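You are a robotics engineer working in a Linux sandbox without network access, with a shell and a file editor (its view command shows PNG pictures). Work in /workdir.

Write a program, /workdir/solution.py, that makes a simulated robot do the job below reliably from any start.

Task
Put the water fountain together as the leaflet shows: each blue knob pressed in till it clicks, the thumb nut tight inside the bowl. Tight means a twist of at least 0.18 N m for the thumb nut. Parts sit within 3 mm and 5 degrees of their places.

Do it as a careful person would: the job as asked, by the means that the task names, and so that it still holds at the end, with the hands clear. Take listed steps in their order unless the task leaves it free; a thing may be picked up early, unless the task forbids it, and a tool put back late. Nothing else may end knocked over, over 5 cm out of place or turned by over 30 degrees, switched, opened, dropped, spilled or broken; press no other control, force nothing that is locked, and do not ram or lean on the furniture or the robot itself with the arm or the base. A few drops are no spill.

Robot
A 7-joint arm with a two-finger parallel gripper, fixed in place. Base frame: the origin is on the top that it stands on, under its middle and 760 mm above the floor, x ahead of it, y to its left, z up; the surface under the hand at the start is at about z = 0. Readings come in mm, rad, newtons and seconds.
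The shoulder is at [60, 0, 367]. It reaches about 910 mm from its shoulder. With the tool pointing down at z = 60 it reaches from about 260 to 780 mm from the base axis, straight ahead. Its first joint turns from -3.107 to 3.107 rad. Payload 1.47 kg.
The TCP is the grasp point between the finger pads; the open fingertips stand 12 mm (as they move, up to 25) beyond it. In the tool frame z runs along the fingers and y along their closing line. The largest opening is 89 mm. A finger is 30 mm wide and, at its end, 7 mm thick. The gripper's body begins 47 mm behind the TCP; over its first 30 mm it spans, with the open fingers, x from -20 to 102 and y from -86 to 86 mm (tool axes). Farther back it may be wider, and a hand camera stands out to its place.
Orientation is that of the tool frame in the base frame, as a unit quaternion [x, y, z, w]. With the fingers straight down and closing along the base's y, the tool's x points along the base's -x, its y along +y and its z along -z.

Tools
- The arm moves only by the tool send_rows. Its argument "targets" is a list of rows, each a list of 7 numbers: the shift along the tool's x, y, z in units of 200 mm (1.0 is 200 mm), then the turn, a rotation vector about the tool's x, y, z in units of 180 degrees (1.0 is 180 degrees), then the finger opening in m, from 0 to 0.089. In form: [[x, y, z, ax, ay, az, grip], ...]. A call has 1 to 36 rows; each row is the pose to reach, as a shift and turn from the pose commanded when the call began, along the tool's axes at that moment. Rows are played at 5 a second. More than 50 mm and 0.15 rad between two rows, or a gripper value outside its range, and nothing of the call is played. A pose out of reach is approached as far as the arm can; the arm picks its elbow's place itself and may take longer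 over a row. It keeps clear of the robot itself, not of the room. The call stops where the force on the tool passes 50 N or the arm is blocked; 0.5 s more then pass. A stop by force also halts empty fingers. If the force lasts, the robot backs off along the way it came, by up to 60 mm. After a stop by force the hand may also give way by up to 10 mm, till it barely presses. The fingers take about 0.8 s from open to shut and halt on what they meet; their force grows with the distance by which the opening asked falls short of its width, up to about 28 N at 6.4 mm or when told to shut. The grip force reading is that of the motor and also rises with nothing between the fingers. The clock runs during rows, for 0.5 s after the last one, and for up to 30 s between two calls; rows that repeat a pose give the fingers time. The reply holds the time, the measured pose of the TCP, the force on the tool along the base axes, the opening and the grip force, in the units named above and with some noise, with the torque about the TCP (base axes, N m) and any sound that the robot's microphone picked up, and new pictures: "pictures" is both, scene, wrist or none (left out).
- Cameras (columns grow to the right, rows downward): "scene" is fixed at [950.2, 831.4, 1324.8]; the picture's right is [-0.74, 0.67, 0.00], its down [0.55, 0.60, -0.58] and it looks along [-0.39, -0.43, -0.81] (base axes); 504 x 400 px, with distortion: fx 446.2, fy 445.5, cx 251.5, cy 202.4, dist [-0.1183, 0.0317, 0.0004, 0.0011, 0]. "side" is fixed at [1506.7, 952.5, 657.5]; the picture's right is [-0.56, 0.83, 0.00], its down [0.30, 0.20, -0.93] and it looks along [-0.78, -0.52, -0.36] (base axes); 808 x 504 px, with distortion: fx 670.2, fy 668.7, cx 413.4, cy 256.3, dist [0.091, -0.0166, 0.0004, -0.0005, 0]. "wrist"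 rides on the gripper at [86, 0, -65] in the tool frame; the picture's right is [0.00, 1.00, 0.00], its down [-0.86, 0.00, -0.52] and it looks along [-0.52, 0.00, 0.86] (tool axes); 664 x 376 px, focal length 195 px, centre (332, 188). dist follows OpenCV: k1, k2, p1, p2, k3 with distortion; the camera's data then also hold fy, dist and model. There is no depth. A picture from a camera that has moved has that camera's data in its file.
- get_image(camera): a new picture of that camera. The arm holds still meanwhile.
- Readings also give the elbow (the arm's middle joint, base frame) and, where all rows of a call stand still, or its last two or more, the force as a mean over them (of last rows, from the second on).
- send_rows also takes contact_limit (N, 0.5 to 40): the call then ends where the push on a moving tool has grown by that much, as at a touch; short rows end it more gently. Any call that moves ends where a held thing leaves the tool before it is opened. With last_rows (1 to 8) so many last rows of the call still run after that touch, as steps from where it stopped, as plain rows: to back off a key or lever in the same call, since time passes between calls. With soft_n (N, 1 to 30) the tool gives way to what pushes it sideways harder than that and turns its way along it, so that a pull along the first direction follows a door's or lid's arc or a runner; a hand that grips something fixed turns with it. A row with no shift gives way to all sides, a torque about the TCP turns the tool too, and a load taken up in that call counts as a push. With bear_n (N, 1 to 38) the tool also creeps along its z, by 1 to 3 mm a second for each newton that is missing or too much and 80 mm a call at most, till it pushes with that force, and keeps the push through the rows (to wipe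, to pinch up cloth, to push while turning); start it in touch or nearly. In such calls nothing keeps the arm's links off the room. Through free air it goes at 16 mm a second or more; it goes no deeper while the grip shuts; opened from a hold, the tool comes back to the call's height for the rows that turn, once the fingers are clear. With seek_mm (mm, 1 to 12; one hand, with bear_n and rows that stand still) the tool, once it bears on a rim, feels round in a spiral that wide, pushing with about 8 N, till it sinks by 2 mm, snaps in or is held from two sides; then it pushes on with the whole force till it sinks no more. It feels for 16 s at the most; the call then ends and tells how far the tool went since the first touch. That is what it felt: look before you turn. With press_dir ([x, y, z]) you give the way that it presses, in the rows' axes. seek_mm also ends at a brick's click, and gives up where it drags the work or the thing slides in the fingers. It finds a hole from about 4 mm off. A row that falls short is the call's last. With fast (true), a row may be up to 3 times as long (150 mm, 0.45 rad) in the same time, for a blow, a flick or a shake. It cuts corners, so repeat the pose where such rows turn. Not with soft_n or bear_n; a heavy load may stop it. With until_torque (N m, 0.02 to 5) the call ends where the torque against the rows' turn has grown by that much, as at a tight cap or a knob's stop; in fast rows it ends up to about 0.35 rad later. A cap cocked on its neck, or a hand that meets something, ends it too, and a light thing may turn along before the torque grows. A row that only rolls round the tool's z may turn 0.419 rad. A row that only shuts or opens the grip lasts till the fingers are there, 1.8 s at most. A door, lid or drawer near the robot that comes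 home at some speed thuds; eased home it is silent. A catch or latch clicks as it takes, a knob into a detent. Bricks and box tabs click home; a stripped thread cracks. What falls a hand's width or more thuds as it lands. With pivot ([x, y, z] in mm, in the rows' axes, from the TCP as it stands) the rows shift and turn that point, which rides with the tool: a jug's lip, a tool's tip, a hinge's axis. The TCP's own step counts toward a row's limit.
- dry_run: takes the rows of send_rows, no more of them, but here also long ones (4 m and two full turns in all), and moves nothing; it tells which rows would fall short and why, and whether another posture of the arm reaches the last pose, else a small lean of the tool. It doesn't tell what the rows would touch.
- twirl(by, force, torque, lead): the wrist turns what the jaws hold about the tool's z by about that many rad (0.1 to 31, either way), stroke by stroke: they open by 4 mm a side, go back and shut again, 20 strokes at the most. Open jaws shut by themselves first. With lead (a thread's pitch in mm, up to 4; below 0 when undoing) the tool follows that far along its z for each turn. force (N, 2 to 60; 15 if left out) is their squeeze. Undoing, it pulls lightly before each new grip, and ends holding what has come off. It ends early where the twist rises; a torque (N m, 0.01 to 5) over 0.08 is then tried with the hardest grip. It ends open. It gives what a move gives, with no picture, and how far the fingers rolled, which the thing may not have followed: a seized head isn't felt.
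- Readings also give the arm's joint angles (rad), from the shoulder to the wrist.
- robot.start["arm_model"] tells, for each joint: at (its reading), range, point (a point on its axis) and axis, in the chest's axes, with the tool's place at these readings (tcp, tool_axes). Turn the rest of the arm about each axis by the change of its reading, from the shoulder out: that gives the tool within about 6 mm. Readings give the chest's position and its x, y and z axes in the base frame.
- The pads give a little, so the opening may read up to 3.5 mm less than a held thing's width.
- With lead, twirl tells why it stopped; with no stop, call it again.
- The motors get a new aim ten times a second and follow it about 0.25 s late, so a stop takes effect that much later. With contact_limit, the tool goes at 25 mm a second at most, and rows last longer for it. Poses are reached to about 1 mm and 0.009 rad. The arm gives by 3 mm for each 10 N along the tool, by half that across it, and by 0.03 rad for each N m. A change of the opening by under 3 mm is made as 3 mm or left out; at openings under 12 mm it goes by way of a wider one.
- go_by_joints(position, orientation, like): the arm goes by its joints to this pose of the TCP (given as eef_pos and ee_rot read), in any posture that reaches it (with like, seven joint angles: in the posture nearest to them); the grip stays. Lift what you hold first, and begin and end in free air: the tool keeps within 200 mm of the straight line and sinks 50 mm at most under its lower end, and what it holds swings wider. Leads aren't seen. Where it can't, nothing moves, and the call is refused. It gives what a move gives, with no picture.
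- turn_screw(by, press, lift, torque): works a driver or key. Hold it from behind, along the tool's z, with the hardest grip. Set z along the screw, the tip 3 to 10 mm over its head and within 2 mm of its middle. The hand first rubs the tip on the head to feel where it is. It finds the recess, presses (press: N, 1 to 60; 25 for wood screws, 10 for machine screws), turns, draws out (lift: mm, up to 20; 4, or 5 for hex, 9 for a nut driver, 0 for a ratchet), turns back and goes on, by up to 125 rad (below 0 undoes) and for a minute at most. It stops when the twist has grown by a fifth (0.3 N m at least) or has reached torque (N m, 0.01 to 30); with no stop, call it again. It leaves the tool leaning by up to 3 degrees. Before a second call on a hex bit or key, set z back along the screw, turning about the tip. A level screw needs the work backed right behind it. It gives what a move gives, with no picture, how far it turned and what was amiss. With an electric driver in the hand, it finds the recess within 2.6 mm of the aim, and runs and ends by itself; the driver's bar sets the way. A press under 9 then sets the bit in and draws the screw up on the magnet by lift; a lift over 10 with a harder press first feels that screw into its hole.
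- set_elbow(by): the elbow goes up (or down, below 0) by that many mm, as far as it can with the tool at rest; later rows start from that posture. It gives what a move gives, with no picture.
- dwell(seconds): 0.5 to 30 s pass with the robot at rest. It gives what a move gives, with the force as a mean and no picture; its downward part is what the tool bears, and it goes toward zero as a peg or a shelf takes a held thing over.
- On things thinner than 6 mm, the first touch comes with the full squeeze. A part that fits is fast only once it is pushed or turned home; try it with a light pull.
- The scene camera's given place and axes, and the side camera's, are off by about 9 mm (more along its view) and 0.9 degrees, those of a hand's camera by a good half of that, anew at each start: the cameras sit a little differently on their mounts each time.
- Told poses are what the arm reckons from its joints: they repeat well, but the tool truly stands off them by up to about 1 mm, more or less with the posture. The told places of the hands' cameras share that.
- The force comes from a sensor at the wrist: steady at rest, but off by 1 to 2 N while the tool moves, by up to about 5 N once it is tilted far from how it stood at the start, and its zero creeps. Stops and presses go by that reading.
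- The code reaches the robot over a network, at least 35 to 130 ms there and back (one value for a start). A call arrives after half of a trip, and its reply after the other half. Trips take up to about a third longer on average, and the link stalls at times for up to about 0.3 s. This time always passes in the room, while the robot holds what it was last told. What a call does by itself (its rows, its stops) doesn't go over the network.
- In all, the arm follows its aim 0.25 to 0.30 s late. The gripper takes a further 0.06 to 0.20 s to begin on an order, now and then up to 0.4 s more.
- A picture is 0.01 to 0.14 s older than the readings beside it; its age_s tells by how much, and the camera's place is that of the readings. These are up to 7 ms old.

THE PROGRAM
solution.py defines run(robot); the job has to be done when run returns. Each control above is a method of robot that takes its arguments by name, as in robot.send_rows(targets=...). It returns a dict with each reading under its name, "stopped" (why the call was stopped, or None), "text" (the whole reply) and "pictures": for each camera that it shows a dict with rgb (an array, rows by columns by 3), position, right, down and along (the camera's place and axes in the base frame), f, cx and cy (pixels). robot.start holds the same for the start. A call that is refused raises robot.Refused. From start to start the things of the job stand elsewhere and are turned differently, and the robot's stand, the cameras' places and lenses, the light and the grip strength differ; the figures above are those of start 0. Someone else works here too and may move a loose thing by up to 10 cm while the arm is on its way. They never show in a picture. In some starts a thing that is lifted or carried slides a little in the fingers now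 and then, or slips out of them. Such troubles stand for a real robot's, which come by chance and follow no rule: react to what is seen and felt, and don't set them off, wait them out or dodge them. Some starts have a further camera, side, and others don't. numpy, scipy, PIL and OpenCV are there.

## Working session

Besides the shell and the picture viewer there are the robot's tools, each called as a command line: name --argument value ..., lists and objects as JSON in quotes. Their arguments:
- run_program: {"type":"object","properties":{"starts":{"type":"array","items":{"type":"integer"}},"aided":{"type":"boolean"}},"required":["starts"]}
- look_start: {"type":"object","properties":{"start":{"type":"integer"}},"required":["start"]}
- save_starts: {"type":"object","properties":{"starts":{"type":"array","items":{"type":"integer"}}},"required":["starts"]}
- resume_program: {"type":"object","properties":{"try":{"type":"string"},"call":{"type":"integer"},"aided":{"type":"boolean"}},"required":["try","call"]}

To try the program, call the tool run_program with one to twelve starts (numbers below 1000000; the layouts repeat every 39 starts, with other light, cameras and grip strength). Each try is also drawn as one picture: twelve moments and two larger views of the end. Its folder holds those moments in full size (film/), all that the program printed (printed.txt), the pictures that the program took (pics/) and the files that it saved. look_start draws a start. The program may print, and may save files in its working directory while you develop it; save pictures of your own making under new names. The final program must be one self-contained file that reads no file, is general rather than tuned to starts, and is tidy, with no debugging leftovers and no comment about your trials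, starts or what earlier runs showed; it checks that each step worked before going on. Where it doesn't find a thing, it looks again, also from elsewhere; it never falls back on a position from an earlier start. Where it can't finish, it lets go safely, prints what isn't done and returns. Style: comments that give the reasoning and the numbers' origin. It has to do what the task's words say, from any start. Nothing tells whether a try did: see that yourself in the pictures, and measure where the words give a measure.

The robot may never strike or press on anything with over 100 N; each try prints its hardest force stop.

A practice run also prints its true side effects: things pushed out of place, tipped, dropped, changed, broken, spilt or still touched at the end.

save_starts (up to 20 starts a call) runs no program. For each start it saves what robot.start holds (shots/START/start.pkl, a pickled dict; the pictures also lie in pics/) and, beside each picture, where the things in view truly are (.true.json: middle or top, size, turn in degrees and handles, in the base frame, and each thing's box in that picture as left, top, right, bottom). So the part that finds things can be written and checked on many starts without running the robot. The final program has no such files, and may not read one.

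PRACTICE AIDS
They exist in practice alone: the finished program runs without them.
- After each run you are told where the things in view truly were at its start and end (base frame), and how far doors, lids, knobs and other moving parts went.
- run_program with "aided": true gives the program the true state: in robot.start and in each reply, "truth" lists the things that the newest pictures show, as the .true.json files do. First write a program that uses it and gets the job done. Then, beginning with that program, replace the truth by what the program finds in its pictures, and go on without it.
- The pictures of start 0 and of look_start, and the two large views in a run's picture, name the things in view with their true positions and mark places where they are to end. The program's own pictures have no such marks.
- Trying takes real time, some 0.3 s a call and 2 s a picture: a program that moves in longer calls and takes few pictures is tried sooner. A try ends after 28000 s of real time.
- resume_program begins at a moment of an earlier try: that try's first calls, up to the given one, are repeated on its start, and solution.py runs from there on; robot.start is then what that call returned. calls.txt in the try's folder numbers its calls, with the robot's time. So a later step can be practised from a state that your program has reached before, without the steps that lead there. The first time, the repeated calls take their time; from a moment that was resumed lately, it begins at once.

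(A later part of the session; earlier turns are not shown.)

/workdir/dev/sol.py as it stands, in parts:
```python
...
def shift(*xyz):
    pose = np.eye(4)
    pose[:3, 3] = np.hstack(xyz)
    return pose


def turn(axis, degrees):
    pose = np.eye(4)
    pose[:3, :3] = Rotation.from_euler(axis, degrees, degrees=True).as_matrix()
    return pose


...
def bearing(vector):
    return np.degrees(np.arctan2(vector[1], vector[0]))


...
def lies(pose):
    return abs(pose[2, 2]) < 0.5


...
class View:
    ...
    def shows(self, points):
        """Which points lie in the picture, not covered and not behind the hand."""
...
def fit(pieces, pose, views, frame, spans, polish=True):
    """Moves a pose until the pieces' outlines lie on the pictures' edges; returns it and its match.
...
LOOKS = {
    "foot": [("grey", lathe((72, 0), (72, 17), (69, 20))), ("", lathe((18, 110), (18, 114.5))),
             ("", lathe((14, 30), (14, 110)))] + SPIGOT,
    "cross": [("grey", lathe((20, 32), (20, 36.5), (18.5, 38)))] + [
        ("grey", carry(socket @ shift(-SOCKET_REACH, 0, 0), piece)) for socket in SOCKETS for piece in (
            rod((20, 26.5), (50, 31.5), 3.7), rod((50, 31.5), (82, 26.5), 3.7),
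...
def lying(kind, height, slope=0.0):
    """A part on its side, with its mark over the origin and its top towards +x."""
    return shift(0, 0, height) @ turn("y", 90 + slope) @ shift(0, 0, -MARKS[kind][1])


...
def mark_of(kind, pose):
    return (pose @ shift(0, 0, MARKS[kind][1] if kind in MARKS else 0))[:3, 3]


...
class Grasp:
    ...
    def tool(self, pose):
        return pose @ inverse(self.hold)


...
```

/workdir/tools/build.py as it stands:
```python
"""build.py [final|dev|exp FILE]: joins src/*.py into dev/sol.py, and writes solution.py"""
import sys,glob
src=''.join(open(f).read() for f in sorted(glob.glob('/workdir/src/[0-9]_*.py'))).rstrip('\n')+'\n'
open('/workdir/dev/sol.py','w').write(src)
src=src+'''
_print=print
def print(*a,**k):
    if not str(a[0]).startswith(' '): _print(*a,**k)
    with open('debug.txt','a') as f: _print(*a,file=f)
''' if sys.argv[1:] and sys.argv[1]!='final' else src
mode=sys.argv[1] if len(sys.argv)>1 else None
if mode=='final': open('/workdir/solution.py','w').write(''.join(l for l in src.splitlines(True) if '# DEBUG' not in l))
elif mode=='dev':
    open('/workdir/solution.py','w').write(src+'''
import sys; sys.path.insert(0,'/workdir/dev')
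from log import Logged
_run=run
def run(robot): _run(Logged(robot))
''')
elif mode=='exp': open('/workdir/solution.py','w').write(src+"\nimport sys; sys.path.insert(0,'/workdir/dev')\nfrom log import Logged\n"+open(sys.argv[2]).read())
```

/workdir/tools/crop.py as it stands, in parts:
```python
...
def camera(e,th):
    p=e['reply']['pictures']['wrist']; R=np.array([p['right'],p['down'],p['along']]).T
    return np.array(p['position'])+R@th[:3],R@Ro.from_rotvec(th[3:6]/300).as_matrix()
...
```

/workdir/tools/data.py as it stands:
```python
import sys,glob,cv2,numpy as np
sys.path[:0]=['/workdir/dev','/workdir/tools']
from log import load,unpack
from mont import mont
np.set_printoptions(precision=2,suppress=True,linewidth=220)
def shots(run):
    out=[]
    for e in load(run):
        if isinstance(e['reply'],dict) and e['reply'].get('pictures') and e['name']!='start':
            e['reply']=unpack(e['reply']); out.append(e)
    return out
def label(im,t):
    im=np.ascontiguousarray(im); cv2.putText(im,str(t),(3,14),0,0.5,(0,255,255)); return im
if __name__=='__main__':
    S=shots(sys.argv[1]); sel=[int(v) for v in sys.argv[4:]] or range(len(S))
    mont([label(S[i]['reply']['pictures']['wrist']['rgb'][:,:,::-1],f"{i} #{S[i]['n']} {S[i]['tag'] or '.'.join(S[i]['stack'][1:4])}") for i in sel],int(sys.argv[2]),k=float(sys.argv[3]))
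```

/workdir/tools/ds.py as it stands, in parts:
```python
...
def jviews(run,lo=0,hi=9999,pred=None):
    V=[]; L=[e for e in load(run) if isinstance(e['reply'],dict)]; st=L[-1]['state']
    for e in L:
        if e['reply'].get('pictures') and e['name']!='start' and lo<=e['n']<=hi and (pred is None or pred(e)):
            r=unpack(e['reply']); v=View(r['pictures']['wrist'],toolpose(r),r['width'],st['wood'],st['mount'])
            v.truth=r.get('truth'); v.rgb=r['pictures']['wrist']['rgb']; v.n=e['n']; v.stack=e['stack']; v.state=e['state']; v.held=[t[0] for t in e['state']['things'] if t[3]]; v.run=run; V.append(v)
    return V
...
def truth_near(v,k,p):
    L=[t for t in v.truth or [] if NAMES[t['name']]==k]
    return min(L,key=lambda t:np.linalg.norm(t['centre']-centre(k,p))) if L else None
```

View /tmp/a.png

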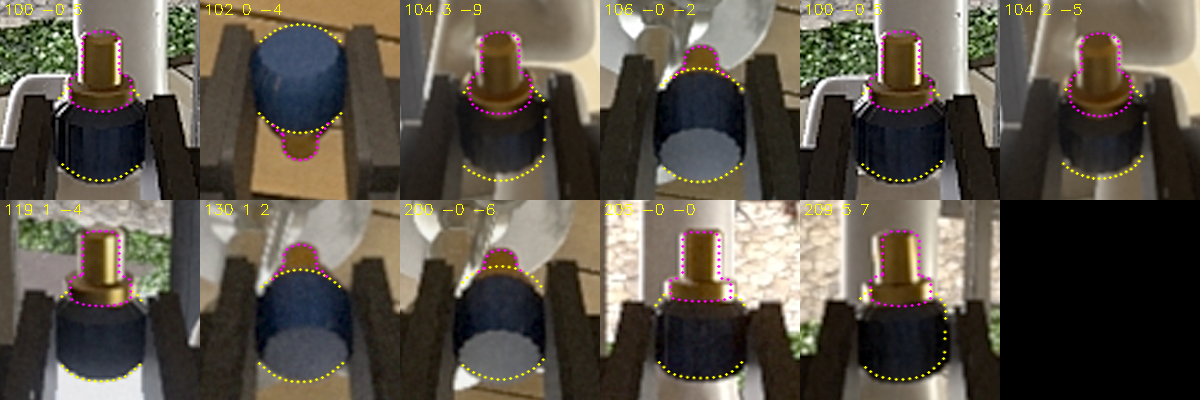

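```bash
cd /workdir && cat > /tmp/t26.py <<'EOF'
import sys; sys.path.insert(0,'/workdir/tools')
from ds import *
runs=sorted(glob.glob('/workdir/runs/01[89]_*')+glob.glob('/workdir/runs/02[012]_*'))[int(sys.argv[1])::2]
P=LOOKS['knob']
def pitch(m,yaw,V):
    fr=shift(m)@turn('z',yaw); q=shift(m[:2],0)@turn('z',yaw)@lying('knob',12,-10)
    for sp in ((3,3,1,0,14,8),(2,2,1,0,10,5)): q,s=fit(P,q,V,fr,sp)
    return np.degrees(np.arccos(q[2,2]))
for run in runs:
    try: V=jviews(run,pred=lambda e:'take' in e['stack'])
    except Exception: continue
    out=[]
    for hi,lo in zip(V,V[1:]):
        if lo.n-hi.n!=3 or lo.tool[2,3]>80: continue
        K=[p for k,p,s,h in lo.state['things'] if k=='knob' and not s and lies(p)]
        if not K: continue
        p=min(K,key=lambda p:np.linalg.norm(mark_of('knob',p)[:2]-lo.tool[:2,3])); m=mark_of('knob',p)
        if np.linalg.norm(m[:2]-lo.tool[:2,3])>25: continue
        t=truth_near(lo,'knob',p); yaw=bearing(p[:3,2])
        for v in V:
            if v.n>=hi.n or v.tool[2,3]<120 or not v.shows(m[None])[0]: continue
            u=truth_near(v,'knob',p); d=(v.camera[:3,3]-m)@turn('z',yaw)[:3,:3]
            if u and u['centre']==t['centre'] and 45<abs(d[1])<170 and abs(d[0])<130:
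                out.append(f"{d[1]:.0f}:{pitch(m,yaw,[hi,lo]):.0f}>{pitch(m,yaw,[hi,lo,v]):.0f}")
    if out: print(run[-7:],*out,flush=True)
EOF
(python /tmp/t26.py 0 > /tmp/o0 2>&1 & python /tmp/t26.py 1 > /tmp/o1 2>&1; wait; cat /tmp/o0 /tmp/o1)
```

```text
tart100 139:90>90 85:94>91 85:92>90 84:92>89 85:94>91 84:94>90 86:94>91 85:94>91 84:94>90 85:94>91 85:94>92 84:94>90 86:94>91
tart102 -81:88>88 -90:82>85 -108:82>83 -134:82>83
tart106 -92:86>89
tart100 138:91>90
tart104 -69:92>91
tart119 -89:86>87 -90:86>89
tart130 52:93>91
tart205 -58:95>93 108:93>93 93:93>94
tart101 -93:89>94 63:94>94 65:94>94 144:94>91 95:95>93
tart103 46:88>86 -123:88>88 -124:90>88 -125:90>88 -123:89>89 -125:89>89 -125:89>88 -124:89>88 -125:89>88 -125:89>90 -125:89>90 -124:89>89 -126:89>88 -126:89>87 -125:89>89 -125:89>88 -124:91>90 -126:91>91 -126:91>90 -125:91>89 -125:91>88 -125:91>90 -124:89>88 -126:89>88 -126:89>88 -126:89>89 -126:89>88 -125:89>88 -126:89>88 -124:90>89 -125:90>89 -125:90>89 -125:90>89 -125:90>89 -125:90>90 -126:90>89 -126:90>89 -124:88>89 -126:88>89 -126:88>88 -126:88>89 -126:88>88 -125:88>88 -126:88>88 -126:88>89 -126:88>89 -124:88>88 -125:88>88 -125:88>89 -125:88>88 -125:88>88 -125:88>89 -126:88>88 -126:88>88 -125:88>88 -126:88>89 -124:89>88 -126:89>88 -126:89>89 -126:89>88 -126:89>89 -125:89>89 -126:89>90 -126:89>89 -126:89>89 -126:89>88 -125:89>88 -124:89>89 -126:89>90 -126:89>89 -126:89>88 -126:89>90 -125:89>90 -126:89>90 -126:89>88 -126:89>89 -126:89>89 -125:89>90 -126:89>90 -124:88>88 -125:88>88 -125:88>89 -125:88>89 -125:88>89 -125:88>89 -126:88>88 -126:88>88 -125:88>88 -126:88>89 -125:88>88 -126:88>89 -125:88>89 -123:88>88 -125:88>89 -125:88>90 -125:88>89 -125:88>90 -125:88>89 -126:88>88 -126:88>89 -125:88>89 -126:88>88 -125:88>90 -126:88>89 -125:88>89 -126:88>90
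tart107 -55:88>89 75:95>92 -61:83>84 -83:83>83
tart103 46:88>87 89:88>90 134:89>90
tart107 -55:89>89 75:98>94 -61:88>91
tart137 91:82>88
tart196 50:88>88
tart199 87:87>87
```

```bash
cd /workdir && ls && wc -l src/*.py && cat src/0_head.py src/1_shapes.py
```

```text
dev
pics
runs
shots
solution.py
src
start0
tools
   89 src/0_head.py
  108 src/1_shapes.py
  192 src/2_arm.py
  262 src/3_see.py
  188 src/4_find.py
  100 src/5_grasp.py
  265 src/6_bench.py
  293 src/7_job.py
 1497 total
"""Puts the water fountain together in the leaflet's order.

Lengths are in mm and angles in degrees, but for the joints (rad). A pose is a 4x4 matrix in
the base frame, where the table top is z = 0. A part's own frame has its origin in the middle
of its underside and z up, as the part sits in the finished fountain.
"""
import collections
import copy
import itertools

import cv2
import numpy as np
from scipy.spatial.transform import Rotation


class Trouble(Exception):
    """A step did not work out; the text says how."""


# ---------------------------------------------------------------------------------- poses

UP = np.array([0.0, 0.0, 1.0])


def shift(*xyz):
    pose = np.eye(4)
    pose[:3, 3] = np.hstack(xyz)
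    return pose


def turn(axis, degrees):
    pose = np.eye(4)
    pose[:3, :3] = Rotation.from_euler(axis, degrees, degrees=True).as_matrix()
    return pose


def nudge(amounts):
    """The pose for a shift and a rotation vector."""
    pose = shift(amounts[:3])
    pose[:3, :3] = Rotation.from_rotvec(amounts[3:], degrees=True).as_matrix()
    return pose


def inverse(pose):
    return np.linalg.inv(pose)


def carry(pose, points):
    """Points given in the frame of a pose (or of each of many), in the outer frame."""
    return points @ np.swapaxes(pose[..., :3, :3], -1, -2) + pose[..., None, :3, 3]


def unit(vectors):
    return vectors / np.maximum(np.linalg.norm(vectors, axis=-1, keepdims=True), 1e-9)


def bearing(vector):
    return np.degrees(np.arctan2(vector[1], vector[0]))


def heading(yaw):
    return turn("z", yaw)[:3, 0]


def upright(pose):
    return pose[2, 2] > 0.8


def lies(pose):
    return abs(pose[2, 2]) < 0.5


def alike(a, b, distance, degrees):
    """Whether two poses differ by less than a distance and an angle."""
    return apart(a, b) < distance and (a[:3, :3].T @ b[:3, :3]).trace() > 1 + 2 * np.cos(np.radians(degrees))


def apart(a, b):
    return np.linalg.norm(a[:3, 3] - b[:3, 3])


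def raised(pose, height):
    return shift(0, 0, height) @ pose


def pointing_down(place, yaw, tilt=0.0):
    """A tool pose with the camera's side towards yaw and the fingers leaning that way by tilt."""
    return shift(place) @ turn("z", yaw) @ turn("x", 180) @ turn("y", tilt)


# --------------------------------------------------------------------------------- shapes

# Rings (radius, bottom, top, inner radius) that enclose each round part, measured from pictures.
ROUND = {
    "foot": [(72, 0, 21, 0), (34, 21, 34, 0), (19, 34, 115, 0), (10, 115, 136, 0), (4.5, 136, 160, 0)],
    "cross": [(20, 16, 38, 0)],
    "knob": [(4.5, 0, 12, 0), (7.5, 12, 16, 0), (11.3, 16, 34, 0)],
    "washer": [(21, 0, 8, 0)],
    "bowl": [(44, 0, 4.5, 0), (56, 4.5, 20, 42), (62, 20, 42, 52), (64, 42, 75, 59)],
    "nut": [(17, 0, 4, 0), (9.5, 4, 29, 0), (14.5, 29, 49, 0)],
    "sieve": [(58, 0, 3, 0), (66, 3, 18, 52), (8, 3, 32, 0)],
    "lid": [(66, 0, 14, 0), (56, 14, 28, 0), (38, 28, 42, 0), (11.5, 42, 65, 0)],
}
SOCKET_REACH = 92.0                     # from the cross's middle to each of its sockets
SOCKETS = [turn("z", 90 * k) @ shift(SOCKET_REACH, 0, 0) for k in range(4)]
HOLDER_SIZE, HOLE_PITCH = np.array([210.0, 44.0, 20.0]), 55.0
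LEAFLET_WIDTH, LEAFLET_LENGTH, LEAFLET_LEAN = 420.0, 295.0, 25.0
SHOULDER = np.array([60.0, 0.0])        # the first joint's axis
WIDE_OPEN = 89.0


# A solid is the pose into its frame, its half sizes and, for a ring, its wall's mean radius.
def ring(pose, radius, bottom, top, inner=0):
    mean = (radius + inner) / 2 if inner else 0
    return inverse(pose @ shift(0, 0, (bottom + top) / 2)), np.array([radius - mean, (top - bottom) / 2]), mean


def box(pose, low, high):
    low, high = np.array(low, float), np.array(high, float)
    return inverse(pose @ shift((low + high) / 2)), (high - low) / 2, 0


# The robot's own column, the plate under it with the 12 mm that it keeps off that, and its pole.
COLUMN = ring(shift(SHOULDER, 0), 80, 0, 430)
STAND = [COLUMN, box(np.eye(4), (-162, -142, 48), (150, 234, 114)), ring(shift(-115, 165, 0), 30, 0, 1100)]


def solids(kind, pose):
    """The boxes and rings that enclose a thing."""
    if kind == "holder":
        return [box(pose, HOLDER_SIZE * [-.5, -.5, 0], HOLDER_SIZE * [.5, .5, 1])]
    if kind == "leaflet":               # its frame: middle of the lower edge, y to the back
        board = pose @ turn("x", -LEAFLET_LEAN)
        return [box(board, (-LEAFLET_WIDTH / 2, -5, -30), (LEAFLET_WIDTH / 2, 90, LEAFLET_LENGTH))]
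    found = [ring(pose, *size) for size in ROUND[kind]]
    if kind == "cross":
        for socket in SOCKETS:
            found += [ring(pose @ socket, 10.5, 16, 38), ring(pose @ socket, 5, 0, 16),
                      box(pose @ socket, (-SOCKET_REACH, -4.5, 14), (0, 4.5, 36))]
    return found


def skin(kind):
    """Balls (x, y, z, radius) over a part's surface, to test its clearance while it is held."""
    around = np.radians(np.arange(0, 360, 22.5))
    balls = [(radius * np.cos(a), radius * np.sin(a), z, 0)
             for radius, bottom, top, _ in ROUND[kind] for z in (bottom, top) for a in around]
    if kind == "cross":
        for socket in SOCKETS:
            x, y = socket[:2, 3]
            balls += [(x * part, y * part, 26, 10) for part in (.4, .6, .8, 1)] + [(x, y, 5, 5)]
    return np.array(balls)


def fingertip(opening):
    """How far the fingertips stand beyond the TCP: they swing on links 55 long (12 to 25)."""
    return np.sqrt(55.0 ** 2 - (opening / 2 - 9) ** 2) - 30


def hand(opening):
    """Balls (x, y, z, radius) that make up the hand, in the tool frame."""
    tip, balls = fingertip(opening), []
    # A finger is 30 wide; its thickness grows with the distance from its end.
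    for back, thick in ((0, 7), (6, 7), (12, 11), (18, 11), (25, 11), (32, 11), (38, 11),
                        (46, 22), (54, 33), (61, 42), (73, 45), (85, 45)):
        across = np.linspace(-15, 15, 6 if back < 40 else 3)
        balls += [(x, side * (opening / 2 + y), tip - back, 0)
                  for x in across for side in (-1, 1) for y in (0, thick)]
    balls += [(0, y, -67, 21) for y in (-32, -16, 0, 16, 32)]                  # body
    balls += [(0, y, z, 38) for y in (-16, 16) for z in (-105, -135)]
    balls += [(90, y, -74, 24) for y in (-6, 6)]                               # camera
    balls += [(70, 0, -100, 18), (50, 0, -120, 18), (-45, 0, -85, 24), (-45, 0, -107, 24)]
    balls += [(0, 0, z, 47) for z in (-170, -205, -240, -270)]                 # wrist
    return np.array(balls, float)


def gaps(points, radii, obstacles, table=True):
    """For each set of balls (n, k, 3), its least distance from the obstacles and the table."""
    least = (points[..., 2] - radii).min(-1) if table else np.full(len(points), np.inf)
    low = points.min(1) - radii.max() - 60
    high = points.max(1) + radii.max() + 60
    for into, half, mean in obstacles:
        middle, reach = -into[:3, :3].T @ into[:3, 3], np.linalg.norm(half) + mean
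        near = np.flatnonzero(((low < middle + reach) & (high > middle - reach)).all(1))
        local = carry(into, points[near])
        if len(half) == 2:
            local = np.stack([np.hypot(local[..., 0], local[..., 1]) - mean, local[..., 2]], -1)
        out = np.abs(local) - half
        distance = np.linalg.norm(np.maximum(out, 0), axis=-1) + np.minimum(out.max(-1), 0)
        least[near] = np.minimum(least[near], (distance - radii).min(-1))
    return least


def clearance(poses, balls, obstacles, table=True):
    """The least gap at each tool pose, for balls that ride with the tool."""
    return gaps(carry(np.array(poses), balls[:, :3]), balls[:, 3], obstacles, table)
```

```bash
cd /workdir && cat src/2_arm.py src/3_see.py
```

```text
# ------------------------------------------------------------------------------------ arm

class Kinematics:
    """The arm's model from robot.start, for many postures at once."""

    def __init__(self, start):
        model, chest = start["arm_model"], np.array(start["chest position"])
        self.rest = np.array(model["at"])
        self.low, self.high = np.array(model["range"]).T
        self.points = np.array(model["point"]) + chest
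        self.axes = unit(np.array(model["axis"]))
        self.crosses = np.array([np.cross(np.eye(3), axis) for axis in self.axes])
        self.tool = shift(np.array(model["tcp"]) + chest)
        self.tool[:3, :3] = Rotation.from_matrix(np.array(model["tool_axes"]).T).as_matrix()

    def forward(self, joints):
        """Tool poses, and the points and axes of the joints."""
        angles = (np.atleast_2d(joints) - self.rest)[:, :, None, None]
        link, points, axes = np.tile(np.eye(4), (len(angles), 1, 1)), [], []
        for i, (point, axis, cross) in enumerate(zip(self.points, self.axes, self.crosses)):
            points.append(link[:, :3, :3] @ point + link[:, :3, 3])
            axes.append(link[:, :3, :3] @ axis)
            link[:, :3, :3] = link[:, :3, :3] @ (np.eye(3) + np.sin(angles[:, i]) * cross
                                                 + (1 - np.cos(angles[:, i])) * (cross @ cross))
            link[:, :3, 3] = points[-1] - link[:, :3, :3] @ point
        return link @ self.tool, np.stack(points, 1), np.stack(axes, 1)

    def solve(self, goals, joints, steps=30, pull=0.0):
        """Damped least squares from the given joints; pull draws the elbow up on the way.

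        Returns the joints and whether they reach the goal within their ranges.
        """
        joints = np.array(np.atleast_2d(joints), float)
        for step in range(steps):
            poses, points, axes = self.forward(joints)
            # 300 mm, the length of a link, count as much as 1 rad.
            miss = np.hstack([(goals[:, :3, 3] - poses[:, :3, 3]) / 300, Rotation.from_matrix(
                goals[:, :3, :3] @ poses[:, :3, :3].transpose(0, 2, 1)).as_rotvec()])
            across = np.concatenate([np.cross(axes, poses[:, None, :3, 3] - points) / 300, axes], 2)
            jacobian = across.transpose(0, 2, 1)
            wish = np.zeros_like(joints)
            if step < steps - 6:
                wish[:, 2] = -pull * joints[:, 2]
            rest = miss[..., None] - jacobian @ wish[..., None]
            change = (across @ np.linalg.solve(jacobian @ across + 2e-4 * np.eye(6), rest))[..., 0]
            change += wish
            joints += change / np.maximum(1, np.abs(change).max(1, keepdims=True) / 0.4)
            joints[:, ::2] = (joints[:, ::2] + np.pi) % (2 * np.pi) - np.pi
            joints[:, 1::2] = np.clip(joints[:, 1::2], self.low[1::2], self.high[1::2])
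        inside = ((joints > self.low + 0.05) & (joints < self.high - 0.05)).all(1)
        return joints, inside & (np.linalg.norm(miss, axis=1) < 0.003)

    def postures(self, goals):
        """For each goal the easiest posture, elbow up, and its cost (inf: out of reach)."""
        goals = np.repeat(np.array(goals), 3, 0)
        joints = np.tile([0, 0, 0, 2.2, 0, 1.0, 0], (len(goals), 1))
        wrists = goals[:, :3, 3] - 250 * goals[:, :3, 2]
        joints[:, 0] = np.arctan2(wrists[:, 1] - SHOULDER[1], wrists[:, 0] - SHOULDER[0])
        joints[:, 4] = np.tile([-1.3, 0, 1.3], len(goals) // 3)
        joints, reached = self.solve(goals, joints, 36, pull=0.3)
        # Rows need room to either side of every joint, and a wrist that is not stretched out.
        room = np.minimum(joints - self.low, self.high - joints)
        cost = (joints ** 2 @ [0.02, 0, 1, 0, 0.15, 0, 0.06]
                + 15 * (np.maximum(0.45 - room, 0) ** 2).sum(1)
                + 2 * np.maximum(0.4 - joints[:, 5], 0) + 3 * np.maximum(1.1 - joints[:, 3], 0))
        cost = np.where(reached, cost, np.inf).reshape(-1, 3)
        return joints.reshape(-1, 3, 7)[np.arange(len(cost)), cost.argmin(1)], cost.min(1)

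    def link_gaps(self, joints, obstacles):
        """The least gap of the elbow and the forearm; off its column the robot keeps by itself."""
        obstacles = [solid for solid in obstacles if solid is not COLUMN]
        points = self.forward(joints)[1]
        along = np.linspace(0, 1, 6)[:, None]
        line = points[:, 3:4] * (1 - along) + points[:, 5:6] * along
        return gaps(line, np.array([85.0, 85, 80, 70, 65, 60]), obstacles)


class Arm:
    """Moves the tool and keeps the newest readings."""

    def __init__(self, robot):
        self.robot, self.model, self.sounds = robot, Kinematics(robot.start), []
        self.holding = 0.0                      # the width of what the fingers hold
        self.read(robot.start)
        self.grip = self.width

    def read(self, reply, aim=None):
        """Takes in a reply. The tool scatters by 0.4 mm round its aim, so moves count from that."""
        self.reply, self.stopped = reply, reply["stopped"]
        self.pose = shift(reply["eef_pos"])
        self.pose[:3, :3] = Rotation.from_quat(reply["ee_rot"]).as_matrix()
        self.aim = self.pose if aim is None or self.stopped or apart(aim, self.pose) > 3 else aim
        self.joints, self.width = np.array(reply["joint angles"]), reply["width"]
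        self.force = np.array(reply.get("mean force", reply["contact_force"]))
        self.sounds += [line for line in reply["text"].splitlines() if line.startswith("heard")]
        if self.holding and (self.width < self.holding - 3 or "left the tool" in reply["text"]):
            self.holding = 0.0
            raise Trouble("a part slipped out of the fingers")

    def send(self, steps, **options):
        """Plays rows, given as poses relative to the tool."""
        rows = [[*(step[:3, 3] / 200), *(Rotation.from_matrix(step[:3, :3]).as_rotvec() / np.pi),
                 self.grip / 1000] for step in steps]
        self.read(self.robot.send_rows(targets=np.array(rows).tolist(), **options),
                  None if "bear_n" in options else self.aim @ steps[-1])

    def line(self, goal, speed=150.0, **options):
        """Goes straight to a pose (speed in mm/s); False if the tool is stopped or falls short."""
        step = inverse(self.aim) @ goal
        way, spin = step[:3, 3], Rotation.from_matrix(step[:3, :3]).as_rotvec(degrees=True)
        # Rows are played at 5 a second, 36 to a call, and may turn by 8.6 degrees each.
        count = int(max(np.linalg.norm(way) * 5 / speed, np.linalg.norm(spin) / 7)) + 1
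        poses = [self.aim @ nudge(np.append(way, spin) * k / count) for k in range(1, count + 1)]
        for first in range(0, count, 36):
            self.send(inverse(self.aim) @ poses[first:first + 36], **options)
            if self.stopped:
                return False
        return apart(self.pose, goal) < 4

    def jaws(self, opening):
        self.grip, self.holding = min(opening, WIDE_OPEN), 0.0
        self.send([np.eye(4)] * 2)

    def press(self, newtons, **options):
        """Bears straight down with a force."""
        self.send([np.eye(4)] * 10, bear_n=newtons, press_dir=(-self.pose[2, :3]).tolist(), **options)

    def twirl(self, **options):
        """Turns what is between the fingers stroke by stroke; returns how far they rolled (rad)."""
        self.holding = 0.0
        self.read(self.robot.twirl(**options))
        self.grip = self.width
        return self.reply["fingers rolled"]

    def twist(self):
        """The mean moment about the vertical: on a tight nut, single readings scatter by 0.1 N m."""
        moments = []
        for _ in range(6):
            self.send([np.eye(4)])
            moments.append(self.reply["moment"][2])
        return np.mean(moments)

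    def route(self, goal, balls, obstacles):
        """A way up, across and down to the goal, as low as is clear: two corners, and postures."""
        last, cost = self.model.postures([goal])
        if not np.isfinite(cost[0]):
            raise Trouble("a place is out of the arm's reach")
        ends = np.array([self.aim, goal])
        # Pass things at 25 mm, but for the ends, which may lie nearer to something.
        end_gaps = np.minimum(clearance(ends, balls, obstacles) - 1, 25)
        best = None
        # Stretching the arm on the way swings the elbow clear of the pole behind it.
        for height, stretch in itertools.product(np.arange(min(ends[:, 2, 3]), 520, 30), (0, 0.3, 0.6)):
            tops = ends.copy()
            tops[:, 2, 3] = np.maximum(tops[:, 2, 3], height)
            corners, reached = self.model.solve(tops, [self.joints, last[0]], 14)
            if not reached.all():
                continue
            middle = corners.mean(0) + stretch * np.array([0, 1, 0, -1, 0, 0, 0])
            across = np.vstack([np.linspace(corners[0], middle, 13), np.linspace(middle, corners[1], 13)[1:]])
            poses = self.model.forward(across)[0]
            from_ends = np.linalg.norm(poses[:, None, :3, 3] - ends[:, :3, 3], axis=2)
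            needed = np.minimum((end_gaps + 0.3 * from_ends).min(1), 25)
            spare = min((clearance(poses, balls, obstacles) - needed).min(),
                        self.model.link_gaps(across, obstacles).min())
            if best is None or spare > best[0] + 1:
                # Legs of up to 0.9 rad keep the robot's own way close to the one checked here.
                swing = np.abs(corners[1] - corners[0]).max()
                legs = 1 if swing < 0.9 and not stretch else 2 * int(swing / 1.8 + 1)
                best = spare, tops, across[24 // legs::24 // legs]
            if spare >= 0:
                break
        if best is None or best[0] < -15:
            raise Trouble("the arm has no clear way")
        return best[1:]

    def travel(self, goal, balls, obstacles):
        """Goes to a pose in free air, in an easy posture; False if something stopped the arm."""
        tops, postures = self.route(goal, balls, obstacles)
        if apart(self.pose, tops[0]) > 3 and not self.line(tops[0]):
            return False
        for joints, pose in zip(postures, [*self.model.forward(postures)[0][:-1], tops[1]]):
            try:
                self.read(self.robot.go_by_joints(
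                    position=pose[:3, 3].tolist(), like=joints.tolist(),
                    orientation=Rotation.from_matrix(pose[:3, :3]).as_quat().tolist()), pose)
            except self.robot.Refused:
                self.line(pose)
            if self.stopped:
                return False
        return apart(self.pose, goal) < 3 or self.line(goal)

# ---------------------------------------------------------------------------------- sight

CAMERA_AT = np.array([86.0, 0.0, -65.0])        # in the tool frame


def looking_from(place, yaw, tilt=15.0):
    """The tool pose that puts the camera at a place. At this tilt it sees 28 degrees ahead."""
    return pointing_down(place, yaw, tilt) @ shift(-CAMERA_AT)


def wood_colour(picture):
    """The table's colour in this light: the mean of the warmer, but not the warmest, pixels."""
    pixels = cv2.blur(picture["rgb"], (3, 3))[:220:3, ::3].reshape(-1, 3) + 1.0
    warmth = pixels[:, 0] / pixels[:, 2]
    low, high = np.percentile(warmth, [55, 90])
    wood = pixels[(warmth >= low) & (warmth <= high)].mean(0)
    return wood / wood.sum()


class View:
    """One picture of the hand camera, with the places of the camera and the fingers."""

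    def __init__(self, picture, tool, opening, wood, mount):
        self.told = shift(picture["position"])
        self.told[:3, :3] = Rotation.from_matrix(np.transpose(
            [picture["right"], picture["down"], picture["along"]])).as_matrix()
        self.camera, self.tool, self.opening = self.told @ mount, tool, opening
        self.focal, self.middle = picture["f"], np.array([picture["cx"], picture["cy"]]) - 0.5
        rgb = cv2.GaussianBlur(picture["rgb"].astype(np.float32), (0, 0), 0.6)
        self.size = np.array(rgb.shape[1::-1])
        # Colours are taken against the wood's, which cancels the light's cast. The floor
        # under the brightness keeps the noise of dark pixels, as between the planks, small.
        self.light = rgb.sum(2) + 0.15 * np.percentile(rgb.sum(2), 70)
        red, green, blue = np.moveaxis(rgb / wood.astype(np.float32) / self.light[..., None], 2, 0)
        self.cool, rosy = blue - (red + green) / 2, red - green
        # Each level is 0 on wood and about 1 on its material. Measured (cool, rosy): steel,
        # marble and glass (0.3, -0.1), blue (1.2, -0.3), brass (-0.4, 0.1), cork (-0.1, 0.1).
        shade = np.log(self.light)
        self.levels = {"grey": (self.cool - 2 * rosy) / 0.45,
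                       "blue": (self.cool - 0.5) / 0.5,
                       "brass": (-self.cool - 0.08) / 0.22,
                       "cork": (rosy + 0.2 * np.minimum(self.cool, 0) - 0.01) / 0.06,
                       "dark": (cv2.GaussianBlur(shade, (0, 0), 10) - shade) / 0.5}
        self.shares, self.covered = {}, np.zeros(rgb.shape[:2], np.uint8)

    def past(self, covers):
        """This view without the pixels that some convex sets of points cover."""
        view = copy.copy(self)
        view.covered = self.covered.copy()
        for points in covers:
            points = points[(points - self.camera[:3, 3]) @ self.camera[:3, 2] > 10]
            if len(points) > 2:
                corners = cv2.convexHull(self.project(points).round().astype(np.int32))
                cv2.fillConvexPoly(view.covered, corners, 1)
        return view

    def share(self, colour, blur):
        """How much of each pixel's neighbourhood has this colour, from 0 to 1."""
        if (colour, blur) not in self.shares:
            level = np.clip(self.levels[colour], 0, 1)
            self.shares[colour, blur] = cv2.GaussianBlur(level, (0, 0), blur)
        return self.shares[colour, blur]

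    def project(self, points):
        local = (points - self.camera[:3, 3]) @ self.camera[:3, :3]
        return local[..., :2] / np.maximum(local[..., 2:], 1) * self.focal + self.middle

    def shows(self, points):
        """Which points lie in the picture, not covered and not behind the hand."""
        pixels = self.project(points)
        column, row = np.moveaxis(np.clip(pixels + 0.5, 0, self.size - 1).astype(int), -1, 0)
        seen = ((pixels > 3) & (pixels < self.size - 4)).all(-1) & (self.covered[row, column] == 0)
        seen &= (points - self.camera[:3, 3]) @ self.camera[:3, 2] > 20
        eye = (self.camera[:3, 3] - self.tool[:3, 3]) @ self.tool[:3, :3]
        rays = (points - self.camera[:3, 3]) @ self.tool[:3, :3]
        for x in np.linspace(-16, 16, 7):       # where each ray passes through the fingers' width
            part = (x - eye[0]) / np.minimum(rays[..., 0], -1e-6)
            aside = np.abs(eye[1] + part * rays[..., 1]) - self.opening / 2
            back = fingertip(self.opening) - eye[2] - part * rays[..., 2]
            thick = np.interp(back, [8, 12, 34, 55], [9, 13, 14, 45])
            seen &= (part > 1) | (back < -2) | ((back < 48) & ((aside < -1.5) | (aside > thick)))
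        return seen

    def steepness(self, points):
        return -unit(points - self.camera[:3, 3])[..., 2]


def sample(image, pixels):
    """An image's values at an (n, m, 2) array of places."""
    return cv2.remap(image, pixels.astype(np.float32), None, cv2.INTER_LINEAR,
                     borderMode=cv2.BORDER_REPLICATE)


def table_grid(step, height=0.0):
    """Points over the part of the table that the arm works on."""
    x, y = np.meshgrid(np.arange(-80, 780, step), np.arange(-700, 860, step), indexing="ij")
    return np.dstack([x, y, np.full(x.shape, height)]).astype(float)


def calibrate(views):
    """Finds how the camera truly sits on the hand, which is up to about 10 mm off the told.

    Laid onto the table, all pictures must show the planks and their grain in the same places.
    That takes pictures from two heights and with the hand turned both ways.
    """
    mount, bare = np.eye(4), []
    for view in views:
        other = (np.abs(cv2.medianBlur(view.cool, 5) - 0.03) > 0.17).astype(np.uint8)
        other = cv2.dilate(cv2.morphologyEx(other, cv2.MORPH_OPEN, np.ones((5, 5))), np.ones((13, 13)))
        bare.append(1 - other.astype(np.float32))
    for step, blur in [(6, 1.7)] * 4 + [(4, 1.2)] * 6 + [(2.5, 1.0)] * 6:
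        grid, shades, weights, effects = table_grid(step), [], [], []
        grid = grid[grid[:, 0, 0] > 160][:, np.abs(grid[0, :, 1] - 100) < 520]
        for view, wood in zip(views, bare):
            view.camera = view.told @ mount
            pixels, rays = view.project(grid), grid - view.camera[:3, 3]
            smooth = cv2.GaussianBlur(view.light, (0, 0), 0.5 * step * view.focal / view.camera[2, 3])
            flat = sample(smooth, pixels)
            shade = cv2.GaussianBlur(flat, (0, 0), blur) / cv2.GaussianBlur(flat, (0, 0), 3 * blur)
            usable = view.shows(grid) & (view.steepness(grid) > 0.6) & (sample(wood, pixels) > 0.99)
            by_x, by_y = np.gradient(shade, step)
            slope = np.dstack([by_x, by_y, -(by_x * rays[..., 0] + by_y * rays[..., 1]) / rays[..., 2]])
            axes = view.camera[:3, :3]
            effects.append(-np.dstack([slope @ axes, np.radians(np.cross(rays, slope) @ axes)]))
            weights.append(cv2.erode(usable.astype(np.float32), np.ones((7, 7))))
            shades.append(shade)
        shades, weights, effects = np.array(shades), np.array(weights), np.array(effects)
        for _ in range(2):                      # the second time, what disagrees counts less
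            misfit = shades - (weights * shades).sum(0) / (weights.sum(0) + 1e-6)
            weights = weights / (1 + (misfit / 0.14) ** 2)
        effects -= (weights[..., None] * effects).sum(0) / (weights.sum(0)[..., None] + 1e-6)
        used = weights > 0
        weighted = effects[used].T * weights[used]
        mount = mount @ nudge(-1.3 * np.linalg.solve(weighted @ effects[used] + 1e-4 * np.eye(6),
                                                     weighted @ misfit[used]))
    for view in views:
        view.camera = view.told @ mount
    return mount


def lathe(*profile, at=np.eye(4)):
    """Corner points of a convex turned piece, from its (radius, height) pairs."""
    around = np.radians(np.arange(0, 360, 6))
    return carry(at, np.array([(r * np.cos(a), r * np.sin(a), z) for r, z in profile for a in around]))


def block(half_x, half_y, bottom, top, at=np.eye(4)):
    return carry(at, np.array(list(itertools.product((-half_x, half_x), (-half_y, half_y), (bottom, top)))))


def outline(pieces, pose, view):
    """Visible points on the outlines of convex pieces: colour, place, pixel, outward normal."""
    drawn = []
    for colour, corners in pieces:
        points = carry(pose, corners)
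        pixels = view.project(points)
        order = cv2.convexHull(pixels.astype(np.float32), returnPoints=False)[:, 0]
        loop = np.append(order, order[0])
        sides = np.diff(pixels[loop], axis=0)
        normals = unit(sides[:, ::-1] * [1, -1])
        run = np.append(0, np.cumsum(np.linalg.norm(sides, axis=1)))
        count = int(np.clip(run[-1] / 2.5, 12, 110))
        at = (np.arange(count) + 0.5) * run[-1] / count
        places = np.stack([np.interp(at, run, points[loop, k]) for k in range(3)], 1)
        drawn.append((colour, np.linalg.norm(points.mean(0) - view.camera[:3, 3]), pixels[order],
                      normals, places, normals[np.searchsorted(run, at).clip(1, len(order)) - 1]))
    found = []
    for piece in drawn:
        colour, distance, _, _, places, outward = piece
        pixels, keep = view.project(places), view.shows(places)
        for other in drawn:
            if other is not piece and (other[0] == colour or other[1] < distance):
                beyond = (pixels + outward) @ other[3].T - (other[2] * other[3]).sum(1)
                keep &= beyond.max(1) > 0
        if colour and keep.any():
            found.append((colour, places[keep], pixels[keep], outward[keep]))
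    return found


class Edges:
    """A part's outline points of one colour in one view, and how they move with the part."""

    def __init__(self, view, colour, outlines, frame):
        self.view, self.colour = view, colour
        places, self.pixels, self.outward = (
            np.vstack([found[k] for found in outlines if found[0] == colour]) for k in (1, 2, 3))
        axes = frame[:3, :3].T
        moves = [np.broadcast_to(axis, places.shape) for axis in axes]
        moves += [np.radians(np.cross(axis, places - frame[:3, 3])) for axis in axes]
        self.rates = (view.project(places + 0.01 * np.array(moves)) - self.pixels) / 0.01

    def contrast(self, trials, blur):
        """For each trial move, how much more of the colour lies inside than outside."""
        pixels = self.pixels + np.tensordot(trials, self.rates, 1)
        share, aside = self.view.share(self.colour, blur), self.outward * (1.5 * blur + 0.5)
        return (sample(share, pixels - aside) - sample(share, pixels + aside)).sum(1)

    def offsets(self, reach):
        """How far out the picture's edge lies from each point (pixels), and its strength."""
        steps = np.arange(-reach, reach + 0.01, 0.25)
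        pixels = self.pixels[:, None] + steps[:, None] * self.outward[:, None]
        level, aside = self.view.levels[self.colour], self.outward[:, None] * 0.75
        drop = np.maximum(sample(level, pixels - aside) - sample(level, pixels + aside), 0)
        peak = np.maximum(drop - 0.6 * drop.max(1, keepdims=True), 0) + 1e-9
        return peak @ steps / peak.sum(1), np.minimum(drop.max(1) / 0.4, 1)


def edges_of(pieces, pose, views, frame):
    found = []
    for view in views:
        outlines = outline(pieces, pose, view)
        found += [Edges(view, colour, outlines, frame) for colour in sorted({o[0] for o in outlines})]
    return found


def match(edges, trials, blur):
    """The mean contrast at each trial move, about 0.5 to 1 for a part that is there.

    Each colour counts alike, so that a small piece can tell similar parts apart.
    """
    groups = [[e for e in edges if e.colour == colour] for colour in sorted({e.colour for e in edges})]
    scores = [sum(e.contrast(trials, blur) for e in group) / (sum(len(e.pixels) for e in group) + 4)
              for group in groups]
    return np.mean(scores, 0) if scores else np.zeros(len(trials))


def likeness(pieces, pose, views, blur=0.7):
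    return match(edges_of(pieces, pose, views, pose), np.zeros((1, 6)), blur)[0]


TRIALS = np.vstack([np.zeros(6), np.random.default_rng(0).uniform(-1, 1, (3000, 6))])


def fit(pieces, pose, views, frame, spans, polish=True):
    """Moves a pose until the pieces' outlines lie on the pictures' edges; returns it and its match.

    It may shift along and turn about the frame's axes, by about the six spans (mm, degrees).
    """
    spans, moved = np.array(spans, float), np.zeros(6)
    trials = TRIALS[:int(min(len(TRIALS), 8 ** np.count_nonzero(spans)))] * spans

    def current():
        return frame @ nudge(moved) @ inverse(frame) @ pose

    def edges():
        return edges_of(pieces, current(), views, frame @ shift(moved[:3]))

    for scale, blur in ((1, 2.0), (0.35, 1.0)):
        moved += scale * trials[match(edges(), scale * trials, blur).argmax()]
    for reach in (3, 2.5, 2, 2) if polish else ():
        # Least squares across the edges. The spans hold what the pictures leave open.
        stiffness = np.diag(4 / np.maximum(spans, 1e-4) ** 2)
        pull = -stiffness @ moved
        for group in edges():
            offset, strength = group.offsets(reach)
            across = (group.rates * group.outward).sum(-1)
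            weighted = across * strength / (1 + (offset / (0.4 * reach)) ** 2)
            stiffness, pull = stiffness + weighted @ across.T, pull + weighted @ offset
        moved += np.linalg.solve(stiffness, pull)
    return current(), likeness(pieces, current(), views)
```

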